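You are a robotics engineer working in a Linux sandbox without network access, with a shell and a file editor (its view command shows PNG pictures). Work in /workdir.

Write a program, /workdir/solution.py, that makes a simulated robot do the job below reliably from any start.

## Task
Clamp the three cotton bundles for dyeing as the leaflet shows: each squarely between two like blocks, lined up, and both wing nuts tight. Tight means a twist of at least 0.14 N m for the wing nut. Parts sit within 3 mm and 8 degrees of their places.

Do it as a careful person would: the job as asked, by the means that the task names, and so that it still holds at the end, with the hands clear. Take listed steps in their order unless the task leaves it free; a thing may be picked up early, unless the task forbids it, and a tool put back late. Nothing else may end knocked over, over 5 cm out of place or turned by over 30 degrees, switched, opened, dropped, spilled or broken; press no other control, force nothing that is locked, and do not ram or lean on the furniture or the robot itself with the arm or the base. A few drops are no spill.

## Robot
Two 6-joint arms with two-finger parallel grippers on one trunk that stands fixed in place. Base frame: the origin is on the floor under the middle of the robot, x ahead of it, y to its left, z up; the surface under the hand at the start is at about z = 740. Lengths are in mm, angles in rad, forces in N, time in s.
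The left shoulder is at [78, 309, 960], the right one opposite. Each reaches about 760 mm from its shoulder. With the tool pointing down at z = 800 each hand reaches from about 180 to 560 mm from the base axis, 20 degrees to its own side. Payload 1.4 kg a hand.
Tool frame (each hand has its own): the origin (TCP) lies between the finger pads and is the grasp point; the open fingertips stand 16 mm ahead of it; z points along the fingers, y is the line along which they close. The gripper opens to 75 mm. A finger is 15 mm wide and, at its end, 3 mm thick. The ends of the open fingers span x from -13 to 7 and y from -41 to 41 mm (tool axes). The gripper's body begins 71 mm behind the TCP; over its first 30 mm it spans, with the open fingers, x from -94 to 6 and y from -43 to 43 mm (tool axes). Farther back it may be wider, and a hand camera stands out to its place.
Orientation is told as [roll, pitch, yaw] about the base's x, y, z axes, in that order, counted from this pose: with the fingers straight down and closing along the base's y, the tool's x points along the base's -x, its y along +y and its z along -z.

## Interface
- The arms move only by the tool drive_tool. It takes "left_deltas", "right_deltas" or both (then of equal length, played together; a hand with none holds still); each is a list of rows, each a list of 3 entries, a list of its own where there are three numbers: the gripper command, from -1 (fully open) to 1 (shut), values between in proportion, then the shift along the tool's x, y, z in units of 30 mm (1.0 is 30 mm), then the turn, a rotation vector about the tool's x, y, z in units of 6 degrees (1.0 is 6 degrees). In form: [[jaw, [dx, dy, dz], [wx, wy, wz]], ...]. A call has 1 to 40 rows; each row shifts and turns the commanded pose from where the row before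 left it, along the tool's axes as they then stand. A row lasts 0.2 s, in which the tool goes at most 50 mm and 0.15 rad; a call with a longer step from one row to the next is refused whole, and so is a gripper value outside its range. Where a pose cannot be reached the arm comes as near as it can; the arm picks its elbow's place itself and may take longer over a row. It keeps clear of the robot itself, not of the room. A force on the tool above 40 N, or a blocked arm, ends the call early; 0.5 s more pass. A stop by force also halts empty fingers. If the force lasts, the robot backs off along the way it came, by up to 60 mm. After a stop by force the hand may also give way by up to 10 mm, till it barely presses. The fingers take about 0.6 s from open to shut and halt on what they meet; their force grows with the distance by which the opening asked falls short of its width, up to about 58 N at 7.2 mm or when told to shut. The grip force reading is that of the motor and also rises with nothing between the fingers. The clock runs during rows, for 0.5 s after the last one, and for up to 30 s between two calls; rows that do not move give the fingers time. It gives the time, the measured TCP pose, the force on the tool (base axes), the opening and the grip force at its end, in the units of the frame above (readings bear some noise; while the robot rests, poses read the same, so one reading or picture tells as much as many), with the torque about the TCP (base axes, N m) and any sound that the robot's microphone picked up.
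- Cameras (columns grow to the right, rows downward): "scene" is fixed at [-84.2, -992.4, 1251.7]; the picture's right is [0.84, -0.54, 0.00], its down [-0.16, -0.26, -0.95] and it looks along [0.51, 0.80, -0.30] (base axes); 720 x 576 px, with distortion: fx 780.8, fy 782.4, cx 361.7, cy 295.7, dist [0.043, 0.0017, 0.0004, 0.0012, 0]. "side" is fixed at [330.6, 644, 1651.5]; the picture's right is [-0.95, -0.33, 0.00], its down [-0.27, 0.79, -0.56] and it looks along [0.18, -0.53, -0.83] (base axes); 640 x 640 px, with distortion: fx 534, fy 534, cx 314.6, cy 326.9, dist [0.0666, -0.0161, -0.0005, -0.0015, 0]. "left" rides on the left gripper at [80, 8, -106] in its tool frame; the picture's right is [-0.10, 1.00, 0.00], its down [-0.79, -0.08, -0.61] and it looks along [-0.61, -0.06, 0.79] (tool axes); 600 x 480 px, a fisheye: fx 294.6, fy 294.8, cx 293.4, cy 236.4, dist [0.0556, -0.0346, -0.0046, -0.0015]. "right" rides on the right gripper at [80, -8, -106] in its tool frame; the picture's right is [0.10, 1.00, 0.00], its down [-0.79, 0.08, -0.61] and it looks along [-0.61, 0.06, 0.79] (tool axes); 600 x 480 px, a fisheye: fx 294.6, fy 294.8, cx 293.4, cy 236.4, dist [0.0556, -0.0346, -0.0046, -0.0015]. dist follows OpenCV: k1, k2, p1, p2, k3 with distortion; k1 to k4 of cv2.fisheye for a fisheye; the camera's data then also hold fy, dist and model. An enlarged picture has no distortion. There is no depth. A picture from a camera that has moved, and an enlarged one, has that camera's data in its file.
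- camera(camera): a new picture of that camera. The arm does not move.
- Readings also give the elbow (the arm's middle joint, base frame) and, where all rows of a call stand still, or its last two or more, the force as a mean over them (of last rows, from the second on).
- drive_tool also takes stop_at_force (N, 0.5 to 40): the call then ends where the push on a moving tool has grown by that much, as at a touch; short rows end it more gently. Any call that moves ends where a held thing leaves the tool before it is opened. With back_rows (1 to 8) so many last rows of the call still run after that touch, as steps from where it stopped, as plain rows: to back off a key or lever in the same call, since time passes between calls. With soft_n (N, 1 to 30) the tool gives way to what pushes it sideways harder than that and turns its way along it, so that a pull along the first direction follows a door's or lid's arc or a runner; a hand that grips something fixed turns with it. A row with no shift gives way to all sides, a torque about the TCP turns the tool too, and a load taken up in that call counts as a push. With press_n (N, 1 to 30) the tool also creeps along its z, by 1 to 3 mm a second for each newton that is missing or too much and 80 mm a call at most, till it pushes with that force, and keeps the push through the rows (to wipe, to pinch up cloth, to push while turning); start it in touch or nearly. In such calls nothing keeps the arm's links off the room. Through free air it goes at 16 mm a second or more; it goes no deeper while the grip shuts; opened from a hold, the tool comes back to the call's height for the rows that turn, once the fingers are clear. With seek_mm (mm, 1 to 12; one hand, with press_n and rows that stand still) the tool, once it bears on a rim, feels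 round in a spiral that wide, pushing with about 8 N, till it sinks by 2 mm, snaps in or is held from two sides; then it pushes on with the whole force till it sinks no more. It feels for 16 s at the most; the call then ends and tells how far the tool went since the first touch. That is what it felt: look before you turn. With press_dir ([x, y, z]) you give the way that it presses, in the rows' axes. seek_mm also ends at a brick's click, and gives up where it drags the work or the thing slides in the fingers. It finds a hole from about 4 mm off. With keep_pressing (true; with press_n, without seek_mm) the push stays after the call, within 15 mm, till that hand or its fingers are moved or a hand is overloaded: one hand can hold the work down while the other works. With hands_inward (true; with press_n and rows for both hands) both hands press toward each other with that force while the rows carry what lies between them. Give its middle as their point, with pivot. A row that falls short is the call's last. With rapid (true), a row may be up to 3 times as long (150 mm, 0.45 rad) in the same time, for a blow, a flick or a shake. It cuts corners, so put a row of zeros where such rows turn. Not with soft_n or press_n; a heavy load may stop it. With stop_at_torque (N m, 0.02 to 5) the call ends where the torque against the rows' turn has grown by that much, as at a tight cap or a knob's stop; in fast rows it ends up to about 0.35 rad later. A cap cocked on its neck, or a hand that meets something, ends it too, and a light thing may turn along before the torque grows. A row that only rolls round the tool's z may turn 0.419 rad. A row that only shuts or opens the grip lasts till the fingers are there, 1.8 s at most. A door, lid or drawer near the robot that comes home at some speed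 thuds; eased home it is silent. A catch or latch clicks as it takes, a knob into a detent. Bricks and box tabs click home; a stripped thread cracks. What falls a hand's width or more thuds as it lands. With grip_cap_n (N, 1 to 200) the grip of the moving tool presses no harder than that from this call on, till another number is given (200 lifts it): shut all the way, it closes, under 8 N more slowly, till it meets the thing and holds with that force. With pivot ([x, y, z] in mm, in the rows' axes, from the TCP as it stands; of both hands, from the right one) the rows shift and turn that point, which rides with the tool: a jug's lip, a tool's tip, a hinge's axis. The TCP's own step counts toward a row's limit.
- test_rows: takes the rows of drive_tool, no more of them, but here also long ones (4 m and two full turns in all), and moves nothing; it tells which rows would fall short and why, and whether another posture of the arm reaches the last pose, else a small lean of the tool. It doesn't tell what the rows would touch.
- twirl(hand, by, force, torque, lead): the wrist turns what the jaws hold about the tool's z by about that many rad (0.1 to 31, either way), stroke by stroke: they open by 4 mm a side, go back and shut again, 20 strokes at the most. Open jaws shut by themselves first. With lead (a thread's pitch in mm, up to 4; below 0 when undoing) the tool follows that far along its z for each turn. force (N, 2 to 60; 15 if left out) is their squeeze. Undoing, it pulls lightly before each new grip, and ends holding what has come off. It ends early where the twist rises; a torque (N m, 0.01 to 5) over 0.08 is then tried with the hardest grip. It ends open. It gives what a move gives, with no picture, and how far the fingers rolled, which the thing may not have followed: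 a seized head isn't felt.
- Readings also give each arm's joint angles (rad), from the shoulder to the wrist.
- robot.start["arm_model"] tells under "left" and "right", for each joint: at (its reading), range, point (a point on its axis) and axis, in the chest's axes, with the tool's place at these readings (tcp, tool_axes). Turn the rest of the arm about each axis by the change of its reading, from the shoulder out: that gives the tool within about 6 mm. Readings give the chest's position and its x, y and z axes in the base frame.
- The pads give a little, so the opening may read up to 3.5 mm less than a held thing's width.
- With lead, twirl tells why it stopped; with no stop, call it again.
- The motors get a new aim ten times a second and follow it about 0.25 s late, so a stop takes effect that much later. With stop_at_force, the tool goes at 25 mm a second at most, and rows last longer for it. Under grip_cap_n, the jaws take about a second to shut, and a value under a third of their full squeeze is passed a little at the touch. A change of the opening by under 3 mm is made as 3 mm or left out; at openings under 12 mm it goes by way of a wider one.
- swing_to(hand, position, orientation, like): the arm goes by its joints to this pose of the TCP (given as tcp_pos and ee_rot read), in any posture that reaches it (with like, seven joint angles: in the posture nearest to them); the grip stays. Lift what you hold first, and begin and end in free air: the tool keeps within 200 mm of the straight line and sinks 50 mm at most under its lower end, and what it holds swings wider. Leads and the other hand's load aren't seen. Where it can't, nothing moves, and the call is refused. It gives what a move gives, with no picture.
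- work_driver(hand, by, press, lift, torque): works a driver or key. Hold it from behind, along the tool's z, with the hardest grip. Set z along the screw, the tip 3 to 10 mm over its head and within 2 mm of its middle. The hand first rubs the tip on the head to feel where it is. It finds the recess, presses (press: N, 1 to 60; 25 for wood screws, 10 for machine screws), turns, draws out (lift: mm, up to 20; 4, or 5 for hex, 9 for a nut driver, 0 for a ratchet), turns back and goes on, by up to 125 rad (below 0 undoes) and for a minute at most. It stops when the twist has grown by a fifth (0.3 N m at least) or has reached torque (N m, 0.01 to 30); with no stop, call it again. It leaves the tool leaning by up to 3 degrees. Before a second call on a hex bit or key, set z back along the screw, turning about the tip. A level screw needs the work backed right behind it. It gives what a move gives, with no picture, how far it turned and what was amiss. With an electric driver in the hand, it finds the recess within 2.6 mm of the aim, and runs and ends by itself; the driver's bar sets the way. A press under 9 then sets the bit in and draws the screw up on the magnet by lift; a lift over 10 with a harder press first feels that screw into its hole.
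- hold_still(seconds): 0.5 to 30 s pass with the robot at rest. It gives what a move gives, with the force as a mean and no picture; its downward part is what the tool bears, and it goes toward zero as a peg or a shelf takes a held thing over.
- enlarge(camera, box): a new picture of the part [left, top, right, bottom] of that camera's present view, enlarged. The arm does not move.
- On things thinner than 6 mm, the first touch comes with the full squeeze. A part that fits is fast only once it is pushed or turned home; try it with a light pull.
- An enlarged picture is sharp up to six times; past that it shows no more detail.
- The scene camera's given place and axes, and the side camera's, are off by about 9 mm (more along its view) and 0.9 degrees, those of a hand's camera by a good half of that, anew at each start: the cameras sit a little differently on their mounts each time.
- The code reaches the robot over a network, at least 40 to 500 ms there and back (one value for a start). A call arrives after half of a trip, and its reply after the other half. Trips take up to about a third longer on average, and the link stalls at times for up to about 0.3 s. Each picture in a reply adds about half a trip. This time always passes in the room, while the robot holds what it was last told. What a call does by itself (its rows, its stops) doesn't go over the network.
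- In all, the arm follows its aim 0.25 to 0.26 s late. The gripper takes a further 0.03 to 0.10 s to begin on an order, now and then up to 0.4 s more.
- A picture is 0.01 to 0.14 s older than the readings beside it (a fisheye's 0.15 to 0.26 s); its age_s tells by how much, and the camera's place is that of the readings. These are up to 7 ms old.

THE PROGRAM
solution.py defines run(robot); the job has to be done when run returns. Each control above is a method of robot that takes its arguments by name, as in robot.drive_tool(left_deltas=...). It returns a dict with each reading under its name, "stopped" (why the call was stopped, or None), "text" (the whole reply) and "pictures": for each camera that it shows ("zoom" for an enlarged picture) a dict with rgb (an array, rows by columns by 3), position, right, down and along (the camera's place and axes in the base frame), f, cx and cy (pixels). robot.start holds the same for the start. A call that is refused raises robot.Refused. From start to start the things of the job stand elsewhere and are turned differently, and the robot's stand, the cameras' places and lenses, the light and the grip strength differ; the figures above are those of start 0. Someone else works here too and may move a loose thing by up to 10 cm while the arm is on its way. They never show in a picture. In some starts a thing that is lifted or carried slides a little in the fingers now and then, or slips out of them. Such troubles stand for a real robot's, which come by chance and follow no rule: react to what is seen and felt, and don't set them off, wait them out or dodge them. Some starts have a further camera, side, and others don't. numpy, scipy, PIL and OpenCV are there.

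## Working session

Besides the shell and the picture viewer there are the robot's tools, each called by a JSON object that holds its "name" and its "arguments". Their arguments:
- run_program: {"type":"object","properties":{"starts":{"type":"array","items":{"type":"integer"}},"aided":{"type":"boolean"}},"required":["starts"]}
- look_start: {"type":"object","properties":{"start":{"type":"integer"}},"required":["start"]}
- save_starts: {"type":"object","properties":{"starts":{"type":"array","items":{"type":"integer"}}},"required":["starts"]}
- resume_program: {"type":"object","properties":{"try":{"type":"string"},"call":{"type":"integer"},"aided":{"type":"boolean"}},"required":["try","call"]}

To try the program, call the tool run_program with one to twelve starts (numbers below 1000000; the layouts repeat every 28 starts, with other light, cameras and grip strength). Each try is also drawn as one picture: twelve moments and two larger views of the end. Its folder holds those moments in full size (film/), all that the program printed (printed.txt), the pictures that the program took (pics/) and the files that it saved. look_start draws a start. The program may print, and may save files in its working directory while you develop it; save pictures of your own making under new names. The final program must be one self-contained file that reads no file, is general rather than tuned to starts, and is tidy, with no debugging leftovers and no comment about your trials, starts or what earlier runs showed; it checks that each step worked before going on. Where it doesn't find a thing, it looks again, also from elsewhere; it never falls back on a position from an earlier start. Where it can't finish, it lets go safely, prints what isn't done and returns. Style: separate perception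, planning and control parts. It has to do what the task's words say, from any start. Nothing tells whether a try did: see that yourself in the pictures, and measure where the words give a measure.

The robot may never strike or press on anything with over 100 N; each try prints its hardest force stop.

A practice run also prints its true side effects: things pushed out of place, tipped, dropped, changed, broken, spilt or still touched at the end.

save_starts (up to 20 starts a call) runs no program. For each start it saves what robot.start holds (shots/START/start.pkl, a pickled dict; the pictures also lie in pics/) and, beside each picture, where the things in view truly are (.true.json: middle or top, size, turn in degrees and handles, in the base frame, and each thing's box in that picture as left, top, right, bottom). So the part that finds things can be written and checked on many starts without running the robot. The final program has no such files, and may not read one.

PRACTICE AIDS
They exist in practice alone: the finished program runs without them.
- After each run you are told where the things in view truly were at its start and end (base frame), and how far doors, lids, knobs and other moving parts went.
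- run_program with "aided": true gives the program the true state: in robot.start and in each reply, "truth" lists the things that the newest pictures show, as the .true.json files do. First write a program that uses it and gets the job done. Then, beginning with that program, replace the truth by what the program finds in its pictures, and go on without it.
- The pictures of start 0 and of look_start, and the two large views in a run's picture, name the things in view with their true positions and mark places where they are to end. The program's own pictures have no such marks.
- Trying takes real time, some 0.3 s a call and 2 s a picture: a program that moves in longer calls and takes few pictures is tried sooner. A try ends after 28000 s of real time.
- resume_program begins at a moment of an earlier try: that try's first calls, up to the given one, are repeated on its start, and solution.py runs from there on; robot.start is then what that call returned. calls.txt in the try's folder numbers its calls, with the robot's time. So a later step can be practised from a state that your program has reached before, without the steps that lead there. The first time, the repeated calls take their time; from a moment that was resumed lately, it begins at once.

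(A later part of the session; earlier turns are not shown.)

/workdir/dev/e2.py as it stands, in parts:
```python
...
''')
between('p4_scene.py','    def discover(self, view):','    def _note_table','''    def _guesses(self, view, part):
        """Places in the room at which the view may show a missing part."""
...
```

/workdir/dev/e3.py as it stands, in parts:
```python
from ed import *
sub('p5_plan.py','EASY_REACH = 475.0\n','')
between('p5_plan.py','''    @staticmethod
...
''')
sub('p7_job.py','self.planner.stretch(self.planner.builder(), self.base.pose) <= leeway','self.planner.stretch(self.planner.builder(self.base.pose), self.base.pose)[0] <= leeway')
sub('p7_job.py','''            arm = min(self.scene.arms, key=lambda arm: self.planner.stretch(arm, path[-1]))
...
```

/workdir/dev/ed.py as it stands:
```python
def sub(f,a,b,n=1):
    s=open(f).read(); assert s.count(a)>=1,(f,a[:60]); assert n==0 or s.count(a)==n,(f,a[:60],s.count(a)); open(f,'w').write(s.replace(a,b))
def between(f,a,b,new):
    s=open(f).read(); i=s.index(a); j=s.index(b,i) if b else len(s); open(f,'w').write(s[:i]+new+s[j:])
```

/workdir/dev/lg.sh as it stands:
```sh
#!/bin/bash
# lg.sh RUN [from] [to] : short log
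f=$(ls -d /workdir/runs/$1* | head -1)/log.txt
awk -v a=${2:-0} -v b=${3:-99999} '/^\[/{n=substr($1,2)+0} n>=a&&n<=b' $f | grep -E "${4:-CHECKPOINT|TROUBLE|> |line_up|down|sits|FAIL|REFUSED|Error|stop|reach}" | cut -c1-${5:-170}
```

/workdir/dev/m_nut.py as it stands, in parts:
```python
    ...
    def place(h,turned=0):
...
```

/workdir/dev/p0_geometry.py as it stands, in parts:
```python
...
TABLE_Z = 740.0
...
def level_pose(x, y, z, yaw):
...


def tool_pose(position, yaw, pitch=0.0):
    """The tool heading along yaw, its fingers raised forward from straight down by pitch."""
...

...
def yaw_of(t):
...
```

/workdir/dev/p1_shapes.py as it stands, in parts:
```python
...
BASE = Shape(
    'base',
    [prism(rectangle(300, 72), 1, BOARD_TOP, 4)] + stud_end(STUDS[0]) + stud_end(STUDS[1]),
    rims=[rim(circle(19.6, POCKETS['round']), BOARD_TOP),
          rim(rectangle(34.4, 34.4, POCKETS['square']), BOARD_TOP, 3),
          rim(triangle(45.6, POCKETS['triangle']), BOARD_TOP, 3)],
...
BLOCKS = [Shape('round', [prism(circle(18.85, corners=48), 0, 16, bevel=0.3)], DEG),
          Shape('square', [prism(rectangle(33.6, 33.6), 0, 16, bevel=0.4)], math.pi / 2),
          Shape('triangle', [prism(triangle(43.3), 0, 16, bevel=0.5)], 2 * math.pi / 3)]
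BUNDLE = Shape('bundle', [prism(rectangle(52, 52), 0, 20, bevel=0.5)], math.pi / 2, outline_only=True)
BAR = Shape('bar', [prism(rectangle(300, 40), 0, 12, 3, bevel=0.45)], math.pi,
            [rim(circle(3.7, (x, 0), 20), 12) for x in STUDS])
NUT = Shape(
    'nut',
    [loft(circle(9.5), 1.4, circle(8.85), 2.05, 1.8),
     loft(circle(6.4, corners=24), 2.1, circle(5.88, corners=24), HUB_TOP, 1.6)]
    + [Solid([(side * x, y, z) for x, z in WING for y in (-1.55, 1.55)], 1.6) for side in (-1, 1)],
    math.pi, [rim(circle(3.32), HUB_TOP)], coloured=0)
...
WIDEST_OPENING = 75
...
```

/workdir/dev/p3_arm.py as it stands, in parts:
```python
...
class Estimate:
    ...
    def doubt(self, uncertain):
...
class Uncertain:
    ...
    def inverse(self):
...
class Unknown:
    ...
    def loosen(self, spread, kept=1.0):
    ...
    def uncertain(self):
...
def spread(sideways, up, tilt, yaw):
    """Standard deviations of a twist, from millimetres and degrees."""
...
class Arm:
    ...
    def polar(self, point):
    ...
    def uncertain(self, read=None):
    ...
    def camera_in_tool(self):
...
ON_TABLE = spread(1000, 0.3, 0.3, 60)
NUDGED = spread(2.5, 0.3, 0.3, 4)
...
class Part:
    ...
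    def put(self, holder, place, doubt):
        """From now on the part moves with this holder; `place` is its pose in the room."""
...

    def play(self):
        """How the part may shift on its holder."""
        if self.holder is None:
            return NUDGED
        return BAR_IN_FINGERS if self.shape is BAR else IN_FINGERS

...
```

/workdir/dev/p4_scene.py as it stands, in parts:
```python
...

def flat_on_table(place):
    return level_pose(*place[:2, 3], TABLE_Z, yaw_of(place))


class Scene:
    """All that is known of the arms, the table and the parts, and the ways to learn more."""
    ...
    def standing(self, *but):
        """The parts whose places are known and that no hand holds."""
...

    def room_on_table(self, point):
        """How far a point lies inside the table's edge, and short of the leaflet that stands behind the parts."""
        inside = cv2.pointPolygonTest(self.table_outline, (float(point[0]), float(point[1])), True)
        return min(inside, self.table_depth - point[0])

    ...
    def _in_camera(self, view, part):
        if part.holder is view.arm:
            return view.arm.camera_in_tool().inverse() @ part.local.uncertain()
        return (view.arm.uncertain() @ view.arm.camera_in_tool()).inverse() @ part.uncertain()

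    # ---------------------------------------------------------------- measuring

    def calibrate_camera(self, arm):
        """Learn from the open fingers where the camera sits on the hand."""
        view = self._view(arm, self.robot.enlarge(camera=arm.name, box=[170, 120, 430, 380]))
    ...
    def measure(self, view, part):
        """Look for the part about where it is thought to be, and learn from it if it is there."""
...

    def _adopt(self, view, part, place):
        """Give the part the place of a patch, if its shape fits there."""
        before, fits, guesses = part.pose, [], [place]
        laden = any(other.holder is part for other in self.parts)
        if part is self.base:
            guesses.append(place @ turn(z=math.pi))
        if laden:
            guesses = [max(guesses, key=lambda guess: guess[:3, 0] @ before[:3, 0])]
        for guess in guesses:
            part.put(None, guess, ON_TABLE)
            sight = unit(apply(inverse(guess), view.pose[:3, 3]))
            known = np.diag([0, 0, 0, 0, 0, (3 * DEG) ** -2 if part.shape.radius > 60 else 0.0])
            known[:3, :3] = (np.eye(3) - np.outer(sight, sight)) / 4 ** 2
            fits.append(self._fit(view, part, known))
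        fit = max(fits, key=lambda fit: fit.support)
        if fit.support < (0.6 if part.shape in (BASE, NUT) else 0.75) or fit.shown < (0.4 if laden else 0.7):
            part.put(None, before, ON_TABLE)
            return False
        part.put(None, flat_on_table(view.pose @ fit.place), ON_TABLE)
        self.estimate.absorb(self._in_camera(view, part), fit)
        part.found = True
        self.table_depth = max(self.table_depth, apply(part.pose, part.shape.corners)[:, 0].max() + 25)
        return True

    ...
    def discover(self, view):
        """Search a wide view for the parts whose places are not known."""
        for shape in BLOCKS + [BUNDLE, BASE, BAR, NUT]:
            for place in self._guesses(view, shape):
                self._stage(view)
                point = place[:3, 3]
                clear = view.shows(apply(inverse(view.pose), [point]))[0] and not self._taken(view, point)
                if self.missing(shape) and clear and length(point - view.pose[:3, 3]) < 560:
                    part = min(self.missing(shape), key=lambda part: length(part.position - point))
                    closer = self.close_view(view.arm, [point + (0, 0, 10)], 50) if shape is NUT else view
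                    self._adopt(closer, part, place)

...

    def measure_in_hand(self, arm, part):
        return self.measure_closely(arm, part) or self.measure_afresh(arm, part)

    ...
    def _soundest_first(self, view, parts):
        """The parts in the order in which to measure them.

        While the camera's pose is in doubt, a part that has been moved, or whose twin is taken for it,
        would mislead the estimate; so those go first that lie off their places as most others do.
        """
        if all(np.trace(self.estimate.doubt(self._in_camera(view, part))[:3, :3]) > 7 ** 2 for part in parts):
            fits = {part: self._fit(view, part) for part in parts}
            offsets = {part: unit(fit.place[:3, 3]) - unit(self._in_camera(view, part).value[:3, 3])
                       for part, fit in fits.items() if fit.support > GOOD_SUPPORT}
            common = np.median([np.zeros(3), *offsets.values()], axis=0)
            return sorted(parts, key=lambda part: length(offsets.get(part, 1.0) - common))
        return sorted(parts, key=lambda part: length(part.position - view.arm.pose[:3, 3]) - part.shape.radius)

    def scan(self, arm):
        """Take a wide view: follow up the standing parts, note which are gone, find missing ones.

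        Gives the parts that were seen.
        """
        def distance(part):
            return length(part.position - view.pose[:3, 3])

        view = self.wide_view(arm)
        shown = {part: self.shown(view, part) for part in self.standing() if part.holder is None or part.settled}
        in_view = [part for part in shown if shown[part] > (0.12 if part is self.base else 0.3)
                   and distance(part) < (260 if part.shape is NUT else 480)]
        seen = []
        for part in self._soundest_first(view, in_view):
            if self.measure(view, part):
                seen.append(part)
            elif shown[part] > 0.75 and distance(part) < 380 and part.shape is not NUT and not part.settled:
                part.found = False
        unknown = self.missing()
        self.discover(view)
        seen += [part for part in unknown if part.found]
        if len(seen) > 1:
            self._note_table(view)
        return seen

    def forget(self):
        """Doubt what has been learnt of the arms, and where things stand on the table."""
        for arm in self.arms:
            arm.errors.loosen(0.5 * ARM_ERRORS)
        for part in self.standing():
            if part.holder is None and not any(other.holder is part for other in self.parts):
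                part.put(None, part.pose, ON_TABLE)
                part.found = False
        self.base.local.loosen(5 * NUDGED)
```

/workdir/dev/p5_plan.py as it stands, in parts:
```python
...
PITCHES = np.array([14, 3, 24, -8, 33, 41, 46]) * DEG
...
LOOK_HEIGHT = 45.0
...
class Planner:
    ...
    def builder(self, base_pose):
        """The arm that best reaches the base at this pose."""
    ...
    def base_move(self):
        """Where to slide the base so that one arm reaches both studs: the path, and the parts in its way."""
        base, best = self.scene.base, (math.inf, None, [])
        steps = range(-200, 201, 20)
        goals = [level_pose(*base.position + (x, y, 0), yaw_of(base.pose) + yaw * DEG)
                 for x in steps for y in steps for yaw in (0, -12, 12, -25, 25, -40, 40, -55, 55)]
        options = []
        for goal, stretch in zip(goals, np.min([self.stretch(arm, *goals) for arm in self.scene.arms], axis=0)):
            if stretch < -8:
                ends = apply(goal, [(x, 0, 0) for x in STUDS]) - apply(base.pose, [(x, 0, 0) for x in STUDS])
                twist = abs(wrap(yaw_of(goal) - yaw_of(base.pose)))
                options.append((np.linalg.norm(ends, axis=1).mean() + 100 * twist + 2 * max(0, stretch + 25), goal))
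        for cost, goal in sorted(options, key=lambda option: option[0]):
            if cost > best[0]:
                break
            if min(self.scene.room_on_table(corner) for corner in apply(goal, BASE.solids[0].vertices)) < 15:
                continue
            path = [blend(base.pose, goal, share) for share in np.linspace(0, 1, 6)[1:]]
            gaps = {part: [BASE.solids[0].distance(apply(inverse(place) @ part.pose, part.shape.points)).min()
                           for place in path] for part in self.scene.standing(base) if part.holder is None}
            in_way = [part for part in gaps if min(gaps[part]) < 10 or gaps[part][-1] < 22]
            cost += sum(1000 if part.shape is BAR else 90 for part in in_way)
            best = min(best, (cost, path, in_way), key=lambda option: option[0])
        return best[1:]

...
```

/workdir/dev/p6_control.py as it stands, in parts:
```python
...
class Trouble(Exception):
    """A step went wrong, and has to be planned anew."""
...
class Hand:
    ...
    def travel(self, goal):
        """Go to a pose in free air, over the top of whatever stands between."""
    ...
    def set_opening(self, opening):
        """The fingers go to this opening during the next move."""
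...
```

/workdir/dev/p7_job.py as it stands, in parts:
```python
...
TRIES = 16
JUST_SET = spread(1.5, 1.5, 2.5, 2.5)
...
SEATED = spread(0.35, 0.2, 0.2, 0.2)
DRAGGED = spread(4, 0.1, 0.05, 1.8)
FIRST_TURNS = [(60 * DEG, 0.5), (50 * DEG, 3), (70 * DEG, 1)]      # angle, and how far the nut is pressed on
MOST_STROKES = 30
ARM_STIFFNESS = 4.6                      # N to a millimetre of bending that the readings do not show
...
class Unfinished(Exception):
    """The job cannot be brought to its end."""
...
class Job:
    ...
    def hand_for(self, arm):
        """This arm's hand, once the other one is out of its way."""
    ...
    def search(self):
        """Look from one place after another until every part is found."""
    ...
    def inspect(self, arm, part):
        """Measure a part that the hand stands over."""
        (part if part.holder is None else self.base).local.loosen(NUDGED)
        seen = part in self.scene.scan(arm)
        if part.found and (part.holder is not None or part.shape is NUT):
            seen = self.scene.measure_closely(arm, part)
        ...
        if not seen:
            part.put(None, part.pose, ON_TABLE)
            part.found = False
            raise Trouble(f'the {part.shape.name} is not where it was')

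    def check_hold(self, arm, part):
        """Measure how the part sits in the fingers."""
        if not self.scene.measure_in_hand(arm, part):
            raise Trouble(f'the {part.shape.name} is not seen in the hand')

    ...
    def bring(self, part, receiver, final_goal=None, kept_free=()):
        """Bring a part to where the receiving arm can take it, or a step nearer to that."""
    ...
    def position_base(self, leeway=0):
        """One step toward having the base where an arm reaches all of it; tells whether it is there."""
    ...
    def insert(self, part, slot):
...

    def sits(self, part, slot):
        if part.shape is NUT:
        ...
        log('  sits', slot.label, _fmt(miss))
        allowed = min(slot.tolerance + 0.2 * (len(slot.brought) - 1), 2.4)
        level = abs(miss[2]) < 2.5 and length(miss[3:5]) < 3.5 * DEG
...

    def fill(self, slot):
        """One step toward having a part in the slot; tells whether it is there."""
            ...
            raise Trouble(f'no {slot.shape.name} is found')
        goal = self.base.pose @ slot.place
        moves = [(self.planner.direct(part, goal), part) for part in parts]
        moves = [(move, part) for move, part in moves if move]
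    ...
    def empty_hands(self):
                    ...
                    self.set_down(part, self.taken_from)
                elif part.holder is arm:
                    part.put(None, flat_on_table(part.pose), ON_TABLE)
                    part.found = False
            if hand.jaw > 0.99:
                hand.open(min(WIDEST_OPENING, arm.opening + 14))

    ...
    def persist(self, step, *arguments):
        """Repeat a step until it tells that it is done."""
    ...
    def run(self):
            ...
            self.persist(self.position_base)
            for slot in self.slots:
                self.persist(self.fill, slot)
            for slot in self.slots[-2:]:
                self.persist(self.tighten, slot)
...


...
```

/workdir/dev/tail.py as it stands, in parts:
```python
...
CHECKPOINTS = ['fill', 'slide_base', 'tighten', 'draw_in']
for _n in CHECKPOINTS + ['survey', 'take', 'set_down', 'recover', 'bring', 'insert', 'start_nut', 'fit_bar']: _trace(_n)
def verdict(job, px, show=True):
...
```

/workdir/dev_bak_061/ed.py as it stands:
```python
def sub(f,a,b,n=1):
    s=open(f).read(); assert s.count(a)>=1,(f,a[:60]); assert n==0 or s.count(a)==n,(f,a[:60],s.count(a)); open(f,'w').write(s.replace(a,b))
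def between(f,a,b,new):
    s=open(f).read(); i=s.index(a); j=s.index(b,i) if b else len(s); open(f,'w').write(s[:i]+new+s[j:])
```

```bash
cd /workdir; cp -r dev dev_bak_064; cd dev; cat > /tmp/e.py <<'EOF'
import sys; sys.path.insert(0,'/workdir/dev')
from ed import *
# ---- part
sub('p3_arm.py','''    def play(self):
        """How the part may shift on its holder."""''','''    def lose(self):
        """Nothing is known any more of where the part is."""
        self.put(None, self.pose, ON_TABLE)
        self.found = False

    def play(self):
        """How the part may shift on its holder."""''')
# ---- scene
f='p4_scene.py'
sub(f,'''        return (view.arm.uncertain() @ view.arm.camera_in_tool()).inverse() @ part.uncertain()
''','''        return (view.arm.uncertain() @ view.arm.camera_in_tool()).inverse() @ part.uncertain()

    def _vagueness(self, view, part):
        """About how far the part may be from where the view is expected to show it."""
        return math.sqrt(np.trace(self.estimate.doubt(self._in_camera(view, part))[:3, :3]))
''')
sub(f,"if all(np.trace(self.estimate.doubt(self._in_camera(view, part))[:3, :3]) > 7 ** 2 for part in parts):","if all(self._vagueness(view, part) > 7 for part in parts):")
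sub(f,'''        for part in self._soundest_first(view, in_view):
            if self.measure(view, part):''','''        for part in self._soundest_first(view, in_view):
            if part.settled and self._vagueness(view, part) > 12:
                continue                 # it could be mistaken for its neighbour
            if self.measure(view, part):''')
sub(f,'''        laden = any(other.holder is part for other in self.parts)
        if part is self.base:''','''        laden = self._is_laden(part)
        if part is self.base:''')
sub(f,'''    def _adopt(self, view, part, place):''','''    def _is_laden(self, part):
        return any(other.holder is part for other in self.parts)

    def _adopt(self, view, part, place):''')
sub(f,'''        """Search a wide view for the parts whose places are not known."""
        for shape in BLOCKS + [BUNDLE, BASE, BAR, NUT]:''','''        """Search a wide view for the parts whose places are not known; for the base first, if it bears some."""
        base_first = self._is_laden(self.base) and not self.base.found
        for shape in [BASE] if base_first else BLOCKS + [BUNDLE, BASE, BAR, NUT]:''')
sub(f,'''            if part.holder is None and not any(other.holder is part for other in self.parts):
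                part.put(None, part.pose, ON_TABLE)
                part.found = False
''','''            if part.holder is None and not self._is_laden(part):
                part.lose()
''')
sub(f,'''    def measure_in_hand(self, arm, part):
        return''','''    def follow(self, arm, part):
        """Measure a part that may have shifted on its holder."""
        return''')
# ---- job
f='p7_job.py'
sub(f,'self.scene.measure_in_hand(','self.scene.follow(',2)
sub(f,'''            part.put(None, part.pose, ON_TABLE)
            part.found = False
            raise Trouble(f'the {part.shape.name} is not where it was')''','''            part.lose()
            raise Trouble(f'the {part.shape.name} is not where it was')''')
sub(f,'''DRAGGED = spread(4, 0.1, 0.05, 1.8)
''','''DRAGGED = spread(4, 0.1, 0.05, 1.8)
KNOCKED = spread(4, 0.3, 0.5, 8)
''')
sub(f,'''    def sits(self, part, slot):''','''    def sits(self, part, slot, leeway=0.0):''')
sub(f,"allowed = min(slot.tolerance + 0.2 * (len(slot.brought) - 1), 2.4)","allowed = min(slot.tolerance + leeway + 0.2 * (len(slot.brought) - 1), 2.4)")
between(f,'    def fill(self, slot):','        goal = self.base.pose @ slot.place\n        moves','''    def stacks(self):
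        """For each pocket, the filled slots that lie loose on its block, from the bottom up."""
        return [[slot for slot in pair if slot.part] for pair in zip(self.slots[3:6], self.slots[6:9])]

    def review(self, stack):
        """Measure a stack anew; a slot whose part is out of place counts as empty, like the one above it."""
        hand, top = self.hand_for(self.planner.builder(self.base.pose)), stack[-1].part.position
        hand.set_opening(WIDEST_OPENING)
        hand.travel(tool_pose(top + (0, 0, 20 + LOOK_HEIGHT), hand.arm.polar(top)[0], PITCHES[0]))
        self.base.local.loosen(NUDGED)
        self.scene.scan(hand.arm)
        for slot in reversed(stack):
            if not self.scene.follow(hand.arm, slot.part):
                slot.part.lose()
        sound = True
        for slot in stack:
            sound = slot.part.settled = sound and slot.part.found and self.sits(slot.part, slot, leeway=0.5)
            if not sound:
                slot.part = None
        self.search()

    def fill(self):
        """One step toward having a part in the first empty slot; tells whether it is there."""
        if not self.position_base(leeway=12 if self.slots[-3].part is None else math.inf):
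            return False
        for stack in self.stacks():
            if stack and not stack[-1].part.settled and self.scene.bar in self.scene.on_table():
                self.review(stack)
        slot = next(slot for slot in self.slots if slot.part is None)
        if len(slot.brought) > TRIES:
            raise Unfinished(f'the {slot.label} does not stay in place')
        if slot.brought and not slot.brought[-1].found:
            # It is not on the table, so it may lie in the slot, and nothing else must be laid there.
            slot.brought[-1].put(self.base, self.base.pose @ slot.place, 2 * JUST_SET)
            slot.brought[-1].found = True
        strays = self.scene.standing(*self.scene.on_table(), *(other.part for other in self.slots))
        if [part.shape for part in strays] not in ([], [slot.shape]):
            self.bring(max(strays, key=self.height_on_base), self.planner.builder(self.base.pose))
            return False
        parts = strays or [part for part in self.scene.on_table() if part.shape is slot.shape]
        if not parts:
            raise Trouble(f'no {slot.shape.name} is found')
        return self.supply(slot, parts)

    def supply(self, slot, parts):
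        """Lay the handiest of the parts in the slot, or bring one nearer; tells whether the slot is filled."""
''')
sub(f,'''                elif part.holder is arm:
                    part.put(None, flat_on_table(part.pose), ON_TABLE)
                    part.found = False
''','''                elif part.holder is arm:
                    part.lose()
                    self.doubt_stacks()
''')
sub(f,'''    def review(self, stack):''','''    def doubt_stacks(self):
        """Until the bar holds the stacks down, a thing that falls may have shifted them."""
        if self.scene.bar.holder is not self.base:
            for slot in itertools.chain(*self.stacks()):
                slot.part.put(self.base, slot.part.pose, KNOCKED)

    def review(self, stack):''')
sub(f,'''            for slot in self.slots:
                self.persist(self.fill, slot)
''','''            while not all(slot.part for slot in self.slots):
                self.persist(self.fill)
''')
sub('p4_scene.py','''    def room_on_table(self, point):''','''    def on_table(self):
        return [part for part in self.standing() if part.holder is None]

    def room_on_table(self, point):''')
sub('p4_scene.py','''        for part in self.standing():
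            if part.holder is None and not self._is_laden(part):''','''        for part in self.on_table():
            if not self._is_laden(part):''')
sub('p5_plan.py',"for place in path] for part in self.scene.standing(base) if part.holder is None}","for place in path] for part in self.scene.on_table() if part is not base}")
sub('tail.py',"['survey', 'take',","['survey', 'review', 'supply', 'take',")
EOF
python /tmp/e.py && grep -n "flat_on_table(part.pose)" p*.py && sed -n '/def stacks/,/the nuts/p' p7_job.py
```

```text
p5_plan.py:337:        points = flat_on_table(part.pose)[:3, 3] + steps
p7_job.py:152:            self.taken_from = flat_on_table(part.pose)
p7_job.py:173:        part.put(None, flat_on_table(part.pose), NUDGED)
    def stacks(self):
        """For each pocket, the filled slots that lie loose on its block, from the bottom up."""
        return [[slot for slot in pair if slot.part] for pair in zip(self.slots[3:6], self.slots[6:9])]

    def doubt_stacks(self):
        """Until the bar holds the stacks down, a thing that falls may have shifted them."""
        if self.scene.bar.holder is not self.base:
            for slot in itertools.chain(*self.stacks()):
                slot.part.put(self.base, slot.part.pose, KNOCKED)

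    def review(self, stack):
        """Measure a stack anew; a slot whose part is out of place counts as empty, like the one above it."""
        hand, top = self.hand_for(self.planner.builder(self.base.pose)), stack[-1].part.position
        hand.set_opening(WIDEST_OPENING)
        hand.travel(tool_pose(top + (0, 0, 20 + LOOK_HEIGHT), hand.arm.polar(top)[0], PITCHES[0]))
        self.base.local.loosen(NUDGED)
        self.scene.scan(hand.arm)
        for slot in reversed(stack):
            if not self.scene.follow(hand.arm, slot.part):
                slot.part.lose()
        sound = True
        for slot in stack:
            sound = slot.part.settled = sound and slot.part.found and self.sits(slot.part, slot, leeway=0.5)
            if not sound:
                slot.part = None
        self.search()

    def fill(self):
        """One step toward having a part in the first empty slot; tells whether it is there."""
        if not self.position_base(leeway=12 if self.slots[-3].part is None else math.inf):
            return False
        for stack in self.stacks():
            if stack and not stack[-1].part.settled and self.scene.bar in self.scene.on_table():
                self.review(stack)
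        slot = next(slot for slot in self.slots if slot.part is None)
        if len(slot.brought) > TRIES:
            raise Unfinished(f'the {slot.label} does not stay in place')
        if slot.brought and not slot.brought[-1].found:
            # It is not on the table, so it may lie in the slot, and nothing else must be laid there.
            slot.brought[-1].put(self.base, self.base.pose @ slot.place, 2 * JUST_SET)
            slot.brought[-1].found = True
        strays = self.scene.standing(*self.scene.on_table(), *(other.part for other in self.slots))
        if [part.shape for part in strays] not in ([], [slot.shape]):
            self.bring(max(strays, key=self.height_on_base), self.planner.builder(self.base.pose))
            return False
        parts = strays or [part for part in self.scene.on_table() if part.shape is slot.shape]
        if not parts:
            raise Trouble(f'no {slot.shape.name} is found')
        return self.supply(slot, parts)

    def supply(self, slot, parts):
        """Lay the handiest of the parts in the slot, or bring one nearer; tells whether the slot is filled."""
        goal = self.base.pose @ slot.place
        moves = [(self.planner.direct(part, goal), part) for part in parts]
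        moves = [(move, part) for move, part in moves if move]
        if not moves:
            part = min(parts, key=lambda part: min(arm.polar(part.position)[1] for arm in self.scene.arms))
            self.bring(part, self.planner.builder(self.base.pose), goal)
            return False
        move, part = min(moves, key=lambda option: option[0].cost)
        self.take(part, move)
        self.check_hold(move.arm, part)
        slot.brought.append(part)
        {BAR: self.fit_bar, NUT: self.start_nut}.get(part.shape, self.insert)(part, slot)
        if not self.sits(part, slot):
            return False
        slot.part, part.settled = part, part.shape is not NUT
        if slot.is_pocket or part.shape is BAR:
            part.local.reset(slot.shape.turned_like(slot.place, part.local.value), SEATED)
        return True

    # ---------------------------------------------------------------- the nuts
```

```bash
cd /workdir/dev; cat > /tmp/e.py <<'EOF'
import sys; sys.path.insert(0,'/workdir/dev')
from ed import *
sub('p4_scene.py','''

def flat_on_table(place):
    return level_pose(*place[:2, 3], TABLE_Z, yaw_of(place))
''','')
sub('p3_arm.py','self.put(None, self.pose, ON_TABLE)\n        self.found = False','self.put(None, flat_on_table(self.pose), ON_TABLE)\n        self.found = False')
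sub('p7_job.py','leeway=12 if self.slots[-3].part is None else math.inf','leeway=math.inf if self.scene.bar.settled else 12')
EOF
python /tmp/e.py; sed -n 40,116p p0_geometry.py; sed -n 1,16p p4_scene.py; ./lg.sh 063_start229 20 60 "DROP|adopt|TROUBLE|> |round" 200 | head -40; cat fitview.py
```

```text
    return out


def shift(x=0.0, y=0.0, z=0.0):
    return pose(None, (x, y, z))


def turn(x=0.0, y=0.0, z=0.0):
    return pose(rotation((x, y, z)))


def level_pose(x, y, z, yaw):
    return pose(rotation((0, 0, yaw)), (x, y, z))


def tool_pose(position, yaw, pitch=0.0):
    """The tool heading along yaw, its fingers raised forward from straight down by pitch."""
    return pose(rotation((0, 0, yaw)) @ rotation((0, -pitch, 0)) @ FINGERS_DOWN, position)


def inverse(t):
    return pose(t[:3, :3].T, -t[:3, :3].T @ t[:3, 3])


def apply(t, points):
    return np.asarray(points, float) @ t[:3, :3].T + t[:3, 3]


def twist_pose(twist):
    return pose(rotation(twist[3:]), twist[:3])


def twist_between(a, b):
    """The shift and turn, in a's axes, that lead from pose a to pose b."""
    step = inverse(a) @ b
    return np.r_[step[:3, 3], rotation_vector(step[:3, :3])]


def adjoint(t):
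    """The matrix that takes a twist in the axes of pose t to the axes in which t is given."""
    out = np.zeros((6, 6))
    out[:3, :3] = out[3:, 3:] = t[:3, :3]
    out[:3, 3:] = np.cross(t[:3, 3], t[:3, :3].T).T
    return out


def blend(a, b, share):
    return a @ twist_pose(twist_between(a, b) * share)


def yaw_of(t):
    return math.atan2(t[1, 0], t[0, 0])


def tilt_of(t):
    return math.acos(min(1.0, abs(t[2, 2])))


def wrap(angle, period=2 * math.pi):
    return (angle + period / 2) % period - period / 2


def heading(yaw):
    return np.array([math.cos(yaw), math.sin(yaw), 0.0])


def length(vector):
    return float(np.linalg.norm(vector))


def nearest(points, others):
    return float(np.linalg.norm(points[:, None] - others, axis=2).min())


def unit(vectors):
    return vectors / (np.linalg.norm(vectors, axis=-1, keepdims=True) + 1e-12)



# ======================================================================================
# Perception: looking with the hands' cameras
# ======================================================================================

GOOD_SUPPORT = 0.5
FISHEYE_SIZE = np.array([600, 480])


class Scene:
    """All that is known of the arms, the table and the parts, and the ways to learn more."""

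    def __init__(self, robot):
        self.robot = robot
        self.estimate = Estimate()
[21 52s]   measure #60 round 3 OK sup 0.88 shown 1.00 d 190 (-2.5 -0.8 -2.6|0.1 0.2 -1.2) err [-4.2 -4.2 -0.1] 0.3
[25 59s]   measure #62 round 3 OK sup 0.70 shown 0.69 d 157 (-0.9 -0.3 -1.5|-0.5 -1.7 -0.1) onbase est (-375.5 -50.1 43.7 yaw -67.3 tilt 1.5) true (-374.9 -52.7 42.0 yaw 34.0 tilt 0.0) 0
[25 59s] > insert round3 lower round block
[28 68s] DROP round3 row 18/30 at [417 219 854] base [-120    7] -> (array([440, 258, 757]), 38)
[28 68s] TROUBLE in insert dropped
[28 68s] TROUBLE in fill dropped
[28 68s] > recover
[31 74s]   adopt #68 round 3 FAIL sup 0.41 shown 0.71 d 321 (-2.1 1.3 -0.5|0.0 0.1 -0.0) 
[31 74s]   adopt #69 round 3 FAIL sup 0.41 shown 0.68 d 321 (0.1 -1.9 -0.2|0.0 0.1 -0.0) 
[43 117s]   adopt #89 round 3 FAIL sup 0.58 shown 0.90 d 317 (-1.1 -0.1 0.3|-0.2 -0.1 -0.0) 
[43 117s]   adopt #90 round 3 FAIL sup 0.58 shown 0.90 d 317 (-0.5 -3.2 0.3|0.2 -0.2 -0.0) 
[50 140s]   measure #101 round 0 OK sup 0.93 shown 1.00 d 478 (-0.6 1.4 0.8|0.3 -0.7 0.1) err [-3.6 -3.3  0.1] -0.2
[53 149s]   measure #104 round 0 OK sup 0.89 shown 1.00 d 263 (0.5 0.9 1.7|-0.6 -0.6 0.0) err [-3.7 -2.9  0.1] -0.2
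[53 149s]   adopt #109 round 3 FAIL sup 0.46 shown 0.81 d 333 (-0.6 0.3 -0.0|-0.2 0.2 0.0) 
[53 149s]   adopt #110 round 3 FAIL sup 0.45 shown 0.84 d 333 (0.4 -2.9 0.1|0.1 -0.2 -0.0) 
[58 162s]   measure #118 round 0 OK sup 0.92 shown 0.42 d 269 (0.3 0.0 0.6|0.2 0.6 -0.0) err [-4.9 -4.3  0.1] -0.2
[58 162s]   adopt #120 round 3 FAIL sup 0.47 shown 0.87 d 362 (0.4 0.4 0.3|-0.3 0.3 -0.0) 
[58 162s]   adopt #121 round 3 FAIL sup 0.46 shown 0.86 d 362 (5.5 -6.7 0.2|0.0 -0.3 -0.0) 
"""fitview.py RUNFOLDER fit numbers... [refit] -> m.png (magenta/green: fit; yellow: expected)"""
from lib import *
import json
from PIL import Image
SH={s.name:s for s in BLOCKS+[BUNDLE,BAR,BASE,NUT,PALM,gripper_shape(39)]}
sh=lambda n: SH[n] if isinstance(n,str) else finger_shape(n)
def picture(run,call):
    calls=[int(l.split()[0]) for l in open(run+'/calls.txt') if l.split()[-1] in('camera','enlarge')]
    fs=sorted((f for f in glob.glob(run+'/pics/*.png') if not os.path.basename(f).startswith('000')),key=lambda f:int(os.path.basename(f).split('_')[0]))
    f=fs[calls.index(call)-len(calls)]; j=json.load(open(f[:-3]+'json')); j['rgb']=np.array(Image.open(f).convert('RGB')); return j
def load(run,f):
    v=View(picture(run,f['call'])); v.screens=[(sh(n),p,m) for n,p,m in f['screens']]; return v
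def folder(x): return x if '/' in x else glob.glob(f'/workdir/runs/{x}*')[0]
if __name__=='__main__':
    run=folder(sys.argv[1]); F=pickle.load(open(run+'/fits.pkl','rb')); ims=[]; A=sys.argv[2:]
    for i in [int(x) for x in A if x.isdigit()]:
        f=F[i]; v=load(run,f); s=sh(f['shape']); place,sup=f['place'],f['support']
        if 'refit' in A: fit=match(v,s,f['expected'],f['doubt']); place,sup=fit.place,fit.support
        e=project_edges(v,s,place); ext=np.ptp(e.uv,axis=0).max() if len(e.uv) else 600; S=int(np.clip(450/ext,1,8))
        im=overlay(v,[(s,place)] if 'bare' not in A else [],S=S,crop=None if 'full' in A or 'bare' in A else 60); im=cv2.resize(im,(600,int(600*im.shape[0]/im.shape[1])))
        cv2.putText(im,'#%d c%d %s %.2f'%(i,f['call'],f['shape'],sup),(4,22),0,.7,(255,0,0),2); ims.append(im)
    mont(ims,cols=min(3,len(ims)),w=600 if len(ims)<7 else 480)
```

```bash
cd /workdir/dev; export OMP_NUM_THREADS=1 OPENBLAS_NUM_THREADS=1; cat > /tmp/e.py <<'EOF'
import sys; sys.path.insert(0,'/workdir/dev')
from ed import *
sub('p0_geometry.py','''def wrap(angle,''','''def flat_on_table(t):
    return level_pose(*t[:2, 3], TABLE_Z, yaw_of(t))


def wrap(angle,''')
EOF
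python /tmp/e.py; ./lg.sh 063_start229 20 200 "adopt.*round|TROUBLE in fill|> recover" 120 | awk 'NR>1' | head -40 | cut -c1-90; ./lg.sh 063_start233 150 260 "adopt.*bundle|TROUBLE in fill|> recover" 90 | head -24; python fitview.py 063_start229 68 89 109 120; cp /workdir/m.png /workdir/m1.png
```

```text
[28 68s] > recover
[31 74s]   adopt #68 round 3 FAIL sup 0.41 shown 0.71 d 321 (-2.1 1.3 -0.5|0.0 0.1 -0.0) 
[31 74s]   adopt #69 round 3 FAIL sup 0.41 shown 0.68 d 321 (0.1 -1.9 -0.2|0.0 0.1 -0.0) 
[43 117s]   adopt #89 round 3 FAIL sup 0.58 shown 0.90 d 317 (-1.1 -0.1 0.3|-0.2 -0.1 -0.0
[43 117s]   adopt #90 round 3 FAIL sup 0.58 shown 0.90 d 317 (-0.5 -3.2 0.3|0.2 -0.2 -0.0)
[53 149s]   adopt #109 round 3 FAIL sup 0.46 shown 0.81 d 333 (-0.6 0.3 -0.0|-0.2 0.2 0.0)
[53 149s]   adopt #110 round 3 FAIL sup 0.45 shown 0.84 d 333 (0.4 -2.9 0.1|0.1 -0.2 -0.0)
[58 162s]   adopt #120 round 3 FAIL sup 0.47 shown 0.87 d 362 (0.4 0.4 0.3|-0.3 0.3 -0.0) 
[58 162s]   adopt #121 round 3 FAIL sup 0.46 shown 0.86 d 362 (5.5 -6.7 0.2|0.0 -0.3 -0.0)
[72 199s] TROUBLE in fill no room to take the round
[72 199s] > recover
[72 199s] TROUBLE in fill no way to move the round
[72 199s] > recover
[72 199s] TROUBLE in fill no way to move the round
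[72 199s] > recover
[74 206s]   adopt #134 round 0 FAIL sup 0.82 shown 0.58 d 212 (2.2 -6.5 14.4|-3.1 2.6 -0.9
[77 218s]   adopt #141 round 0 FAIL sup 0.39 shown 0.60 d 321 (-0.8 1.7 -0.5|0.0 0.1 -0.0)
[77 218s]   adopt #142 round 0 FAIL sup 0.44 shown 0.65 d 318 (-1.9 -1.6 0.5|-0.3 -0.3 0.0
[92 271s]   adopt #166 round 0 FAIL sup 0.57 shown 0.79 d 321 (-0.8 -0.5 0.5|-0.1 -0.1 -0.
[92 271s]   adopt #167 round 0 FAIL sup 0.58 shown 0.82 d 321 (0.5 -2.0 0.7|0.1 -0.0 -0.1)
[99 297s]   adopt #179 round 0 OK sup 0.93 shown 1.00 d 477 (2.4 0.0 1.6|0.4 -0.8 0.1) err
[102 308s] TROUBLE in fill no way to move the round
[102 308s] > recover
[102 308s] TROUBLE in fill no way to move the round
[102 308s] > recover
[102 308s] TROUBLE in fill no way to move the round
[102 308s] > recover
[102 308s] TROUBLE in fill no way to move the round
[102 308s] > recover
[104 319s]   adopt #190 round 0 FAIL sup 0.51 shown 0.61 d 317 (-1.4 1.5 -1.2|0.2 0.4 0.0)
[104 319s]   adopt #191 round 0 FAIL sup 0.48 shown 0.60 d 318 (1.4 -4.6 -2.1|-0.4 0.5 -0.
[119 374s]   adopt #216 round 0 FAIL sup 0.59 shown 0.89 d 314 (-1.2 -0.3 1.0|-0.2 -0.1 -0
[119 374s]   adopt #217 round 0 FAIL sup 0.60 shown 0.89 d 314 (1.8 -4.8 0.8|0.2 -0.3 0.0)
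[126 401s]   adopt #229 round 0 OK sup 0.93 shown 1.00 d 475 (2.0 -0.4 1.8|0.5 -0.9 0.1) e
[129 411s] TROUBLE in fill no way to move the round
[129 411s] > recover
[129 411s] TROUBLE in fill no way to move the round
[129 411s] > recover
[129 411s] TROUBLE in fill no way to move the round
[129 411s] > recover
[152 296s] TROUBLE in fill dropped
[152 296s] > recover
[155 299s]   adopt #267 bundle 6 FAIL sup 0.54 shown 0.74 d 247 (-3.6 0.5 0.9|0.2 -0.0 3.9
[155 299s]   adopt #268 bundle 6 FAIL sup 0.54 shown 0.74 d 247 (-3.1 3.5 0.8|0.2 -0.0 6.2
[157 305s]   adopt #277 bundle 6 FAIL sup 0.68 shown 0.72 d 305 (-0.8 4.0 1.1|0.1 0.5 -4.1
[157 305s]   adopt #278 bundle 6 FAIL sup 0.69 shown 0.72 d 305 (-3.8 6.6 1.2|0.1 0.5 2.6)
[160 316s]   adopt #282 bundle 6 FAIL sup 0.72 shown 0.72 d 441 (5.2 1.8 0.5|-0.6 -0.9 1.8
[160 316s]   adopt #283 bundle 6 FAIL sup 0.72 shown 0.73 d 441 (-2.1 16.8 0.7|0.9 -0.6 6.
[163 327s]   adopt #287 bundle 6 FAIL sup 0.44 shown 1.00 d 385 (8.6 -5.2 0.3|0.5 -0.2 -11
[166 338s]   adopt #294 bundle 6 FAIL sup 0.80 shown 0.68 d 384 (1.9 17.3 0.4|-0.1 -0.4 -7
[173 359s]   adopt #305 bundle 6 FAIL sup 0.58 shown 0.72 d 253 (-4.5 1.7 2.9|0.5 -0.0 4.2
[173 359s]   adopt #306 bundle 6 FAIL sup 0.58 shown 0.72 d 253 (-5.2 3.5 2.9|0.5 0.0 6.4)
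[176 371s]   adopt #314 bundle 6 FAIL sup 0.62 shown 0.71 d 332 (-1.6 0.3 -0.1|0.3 0.2 -11
[176 371s]   adopt #315 bundle 6 FAIL sup 0.63 shown 0.71 d 332 (-1.2 7.4 -0.1|0.2 0.2 1.9
[179 381s]   adopt #324 bundle 6 FAIL sup 0.69 shown 0.69 d 352 (1.3 9.4 1.4|0.0 0.7 -6.3)
[179 381s]   adopt #325 bundle 6 FAIL sup 0.71 shown 0.70 d 352 (-1.5 9.5 1.5|0.1 0.9 3.0)
[182 390s]   adopt #328 bundle 6 FAIL sup 0.71 shown 0.70 d 517 (-5.2 17.8 0.7|0.7 -0.5 5.
[189 407s]   adopt #337 bundle 6 FAIL sup 0.58 shown 1.00 d 297 (5.4 1.3 -0.6|-0.3 -0.1 2.
[198 431s] TROUBLE in fill the bundle is not where it was
[198 431s] > recover
[200 436s]   adopt #355 bundle 6 FAIL sup 0.69 shown 0.72 d 306 (-1.1 4.1 1.1|0.1 0.6 -3.4
[200 436s]   adopt #356 bundle 6 FAIL sup 0.70 shown 0.72 d 306 (-3.5 6.0 1.2|0.1 0.6 2.8)
[203 447s]   adopt #360 bundle 6 FAIL sup 0.72 shown 0.72 d 442 (4.5 1.6 0.5|-0.5 -0.8 1.8
[203 447s]   adopt #361 bundle 6 FAIL sup 0.72 shown 0.72 d 442 (-1.6 16.6 0.6|0.8 -0.6 6.
```

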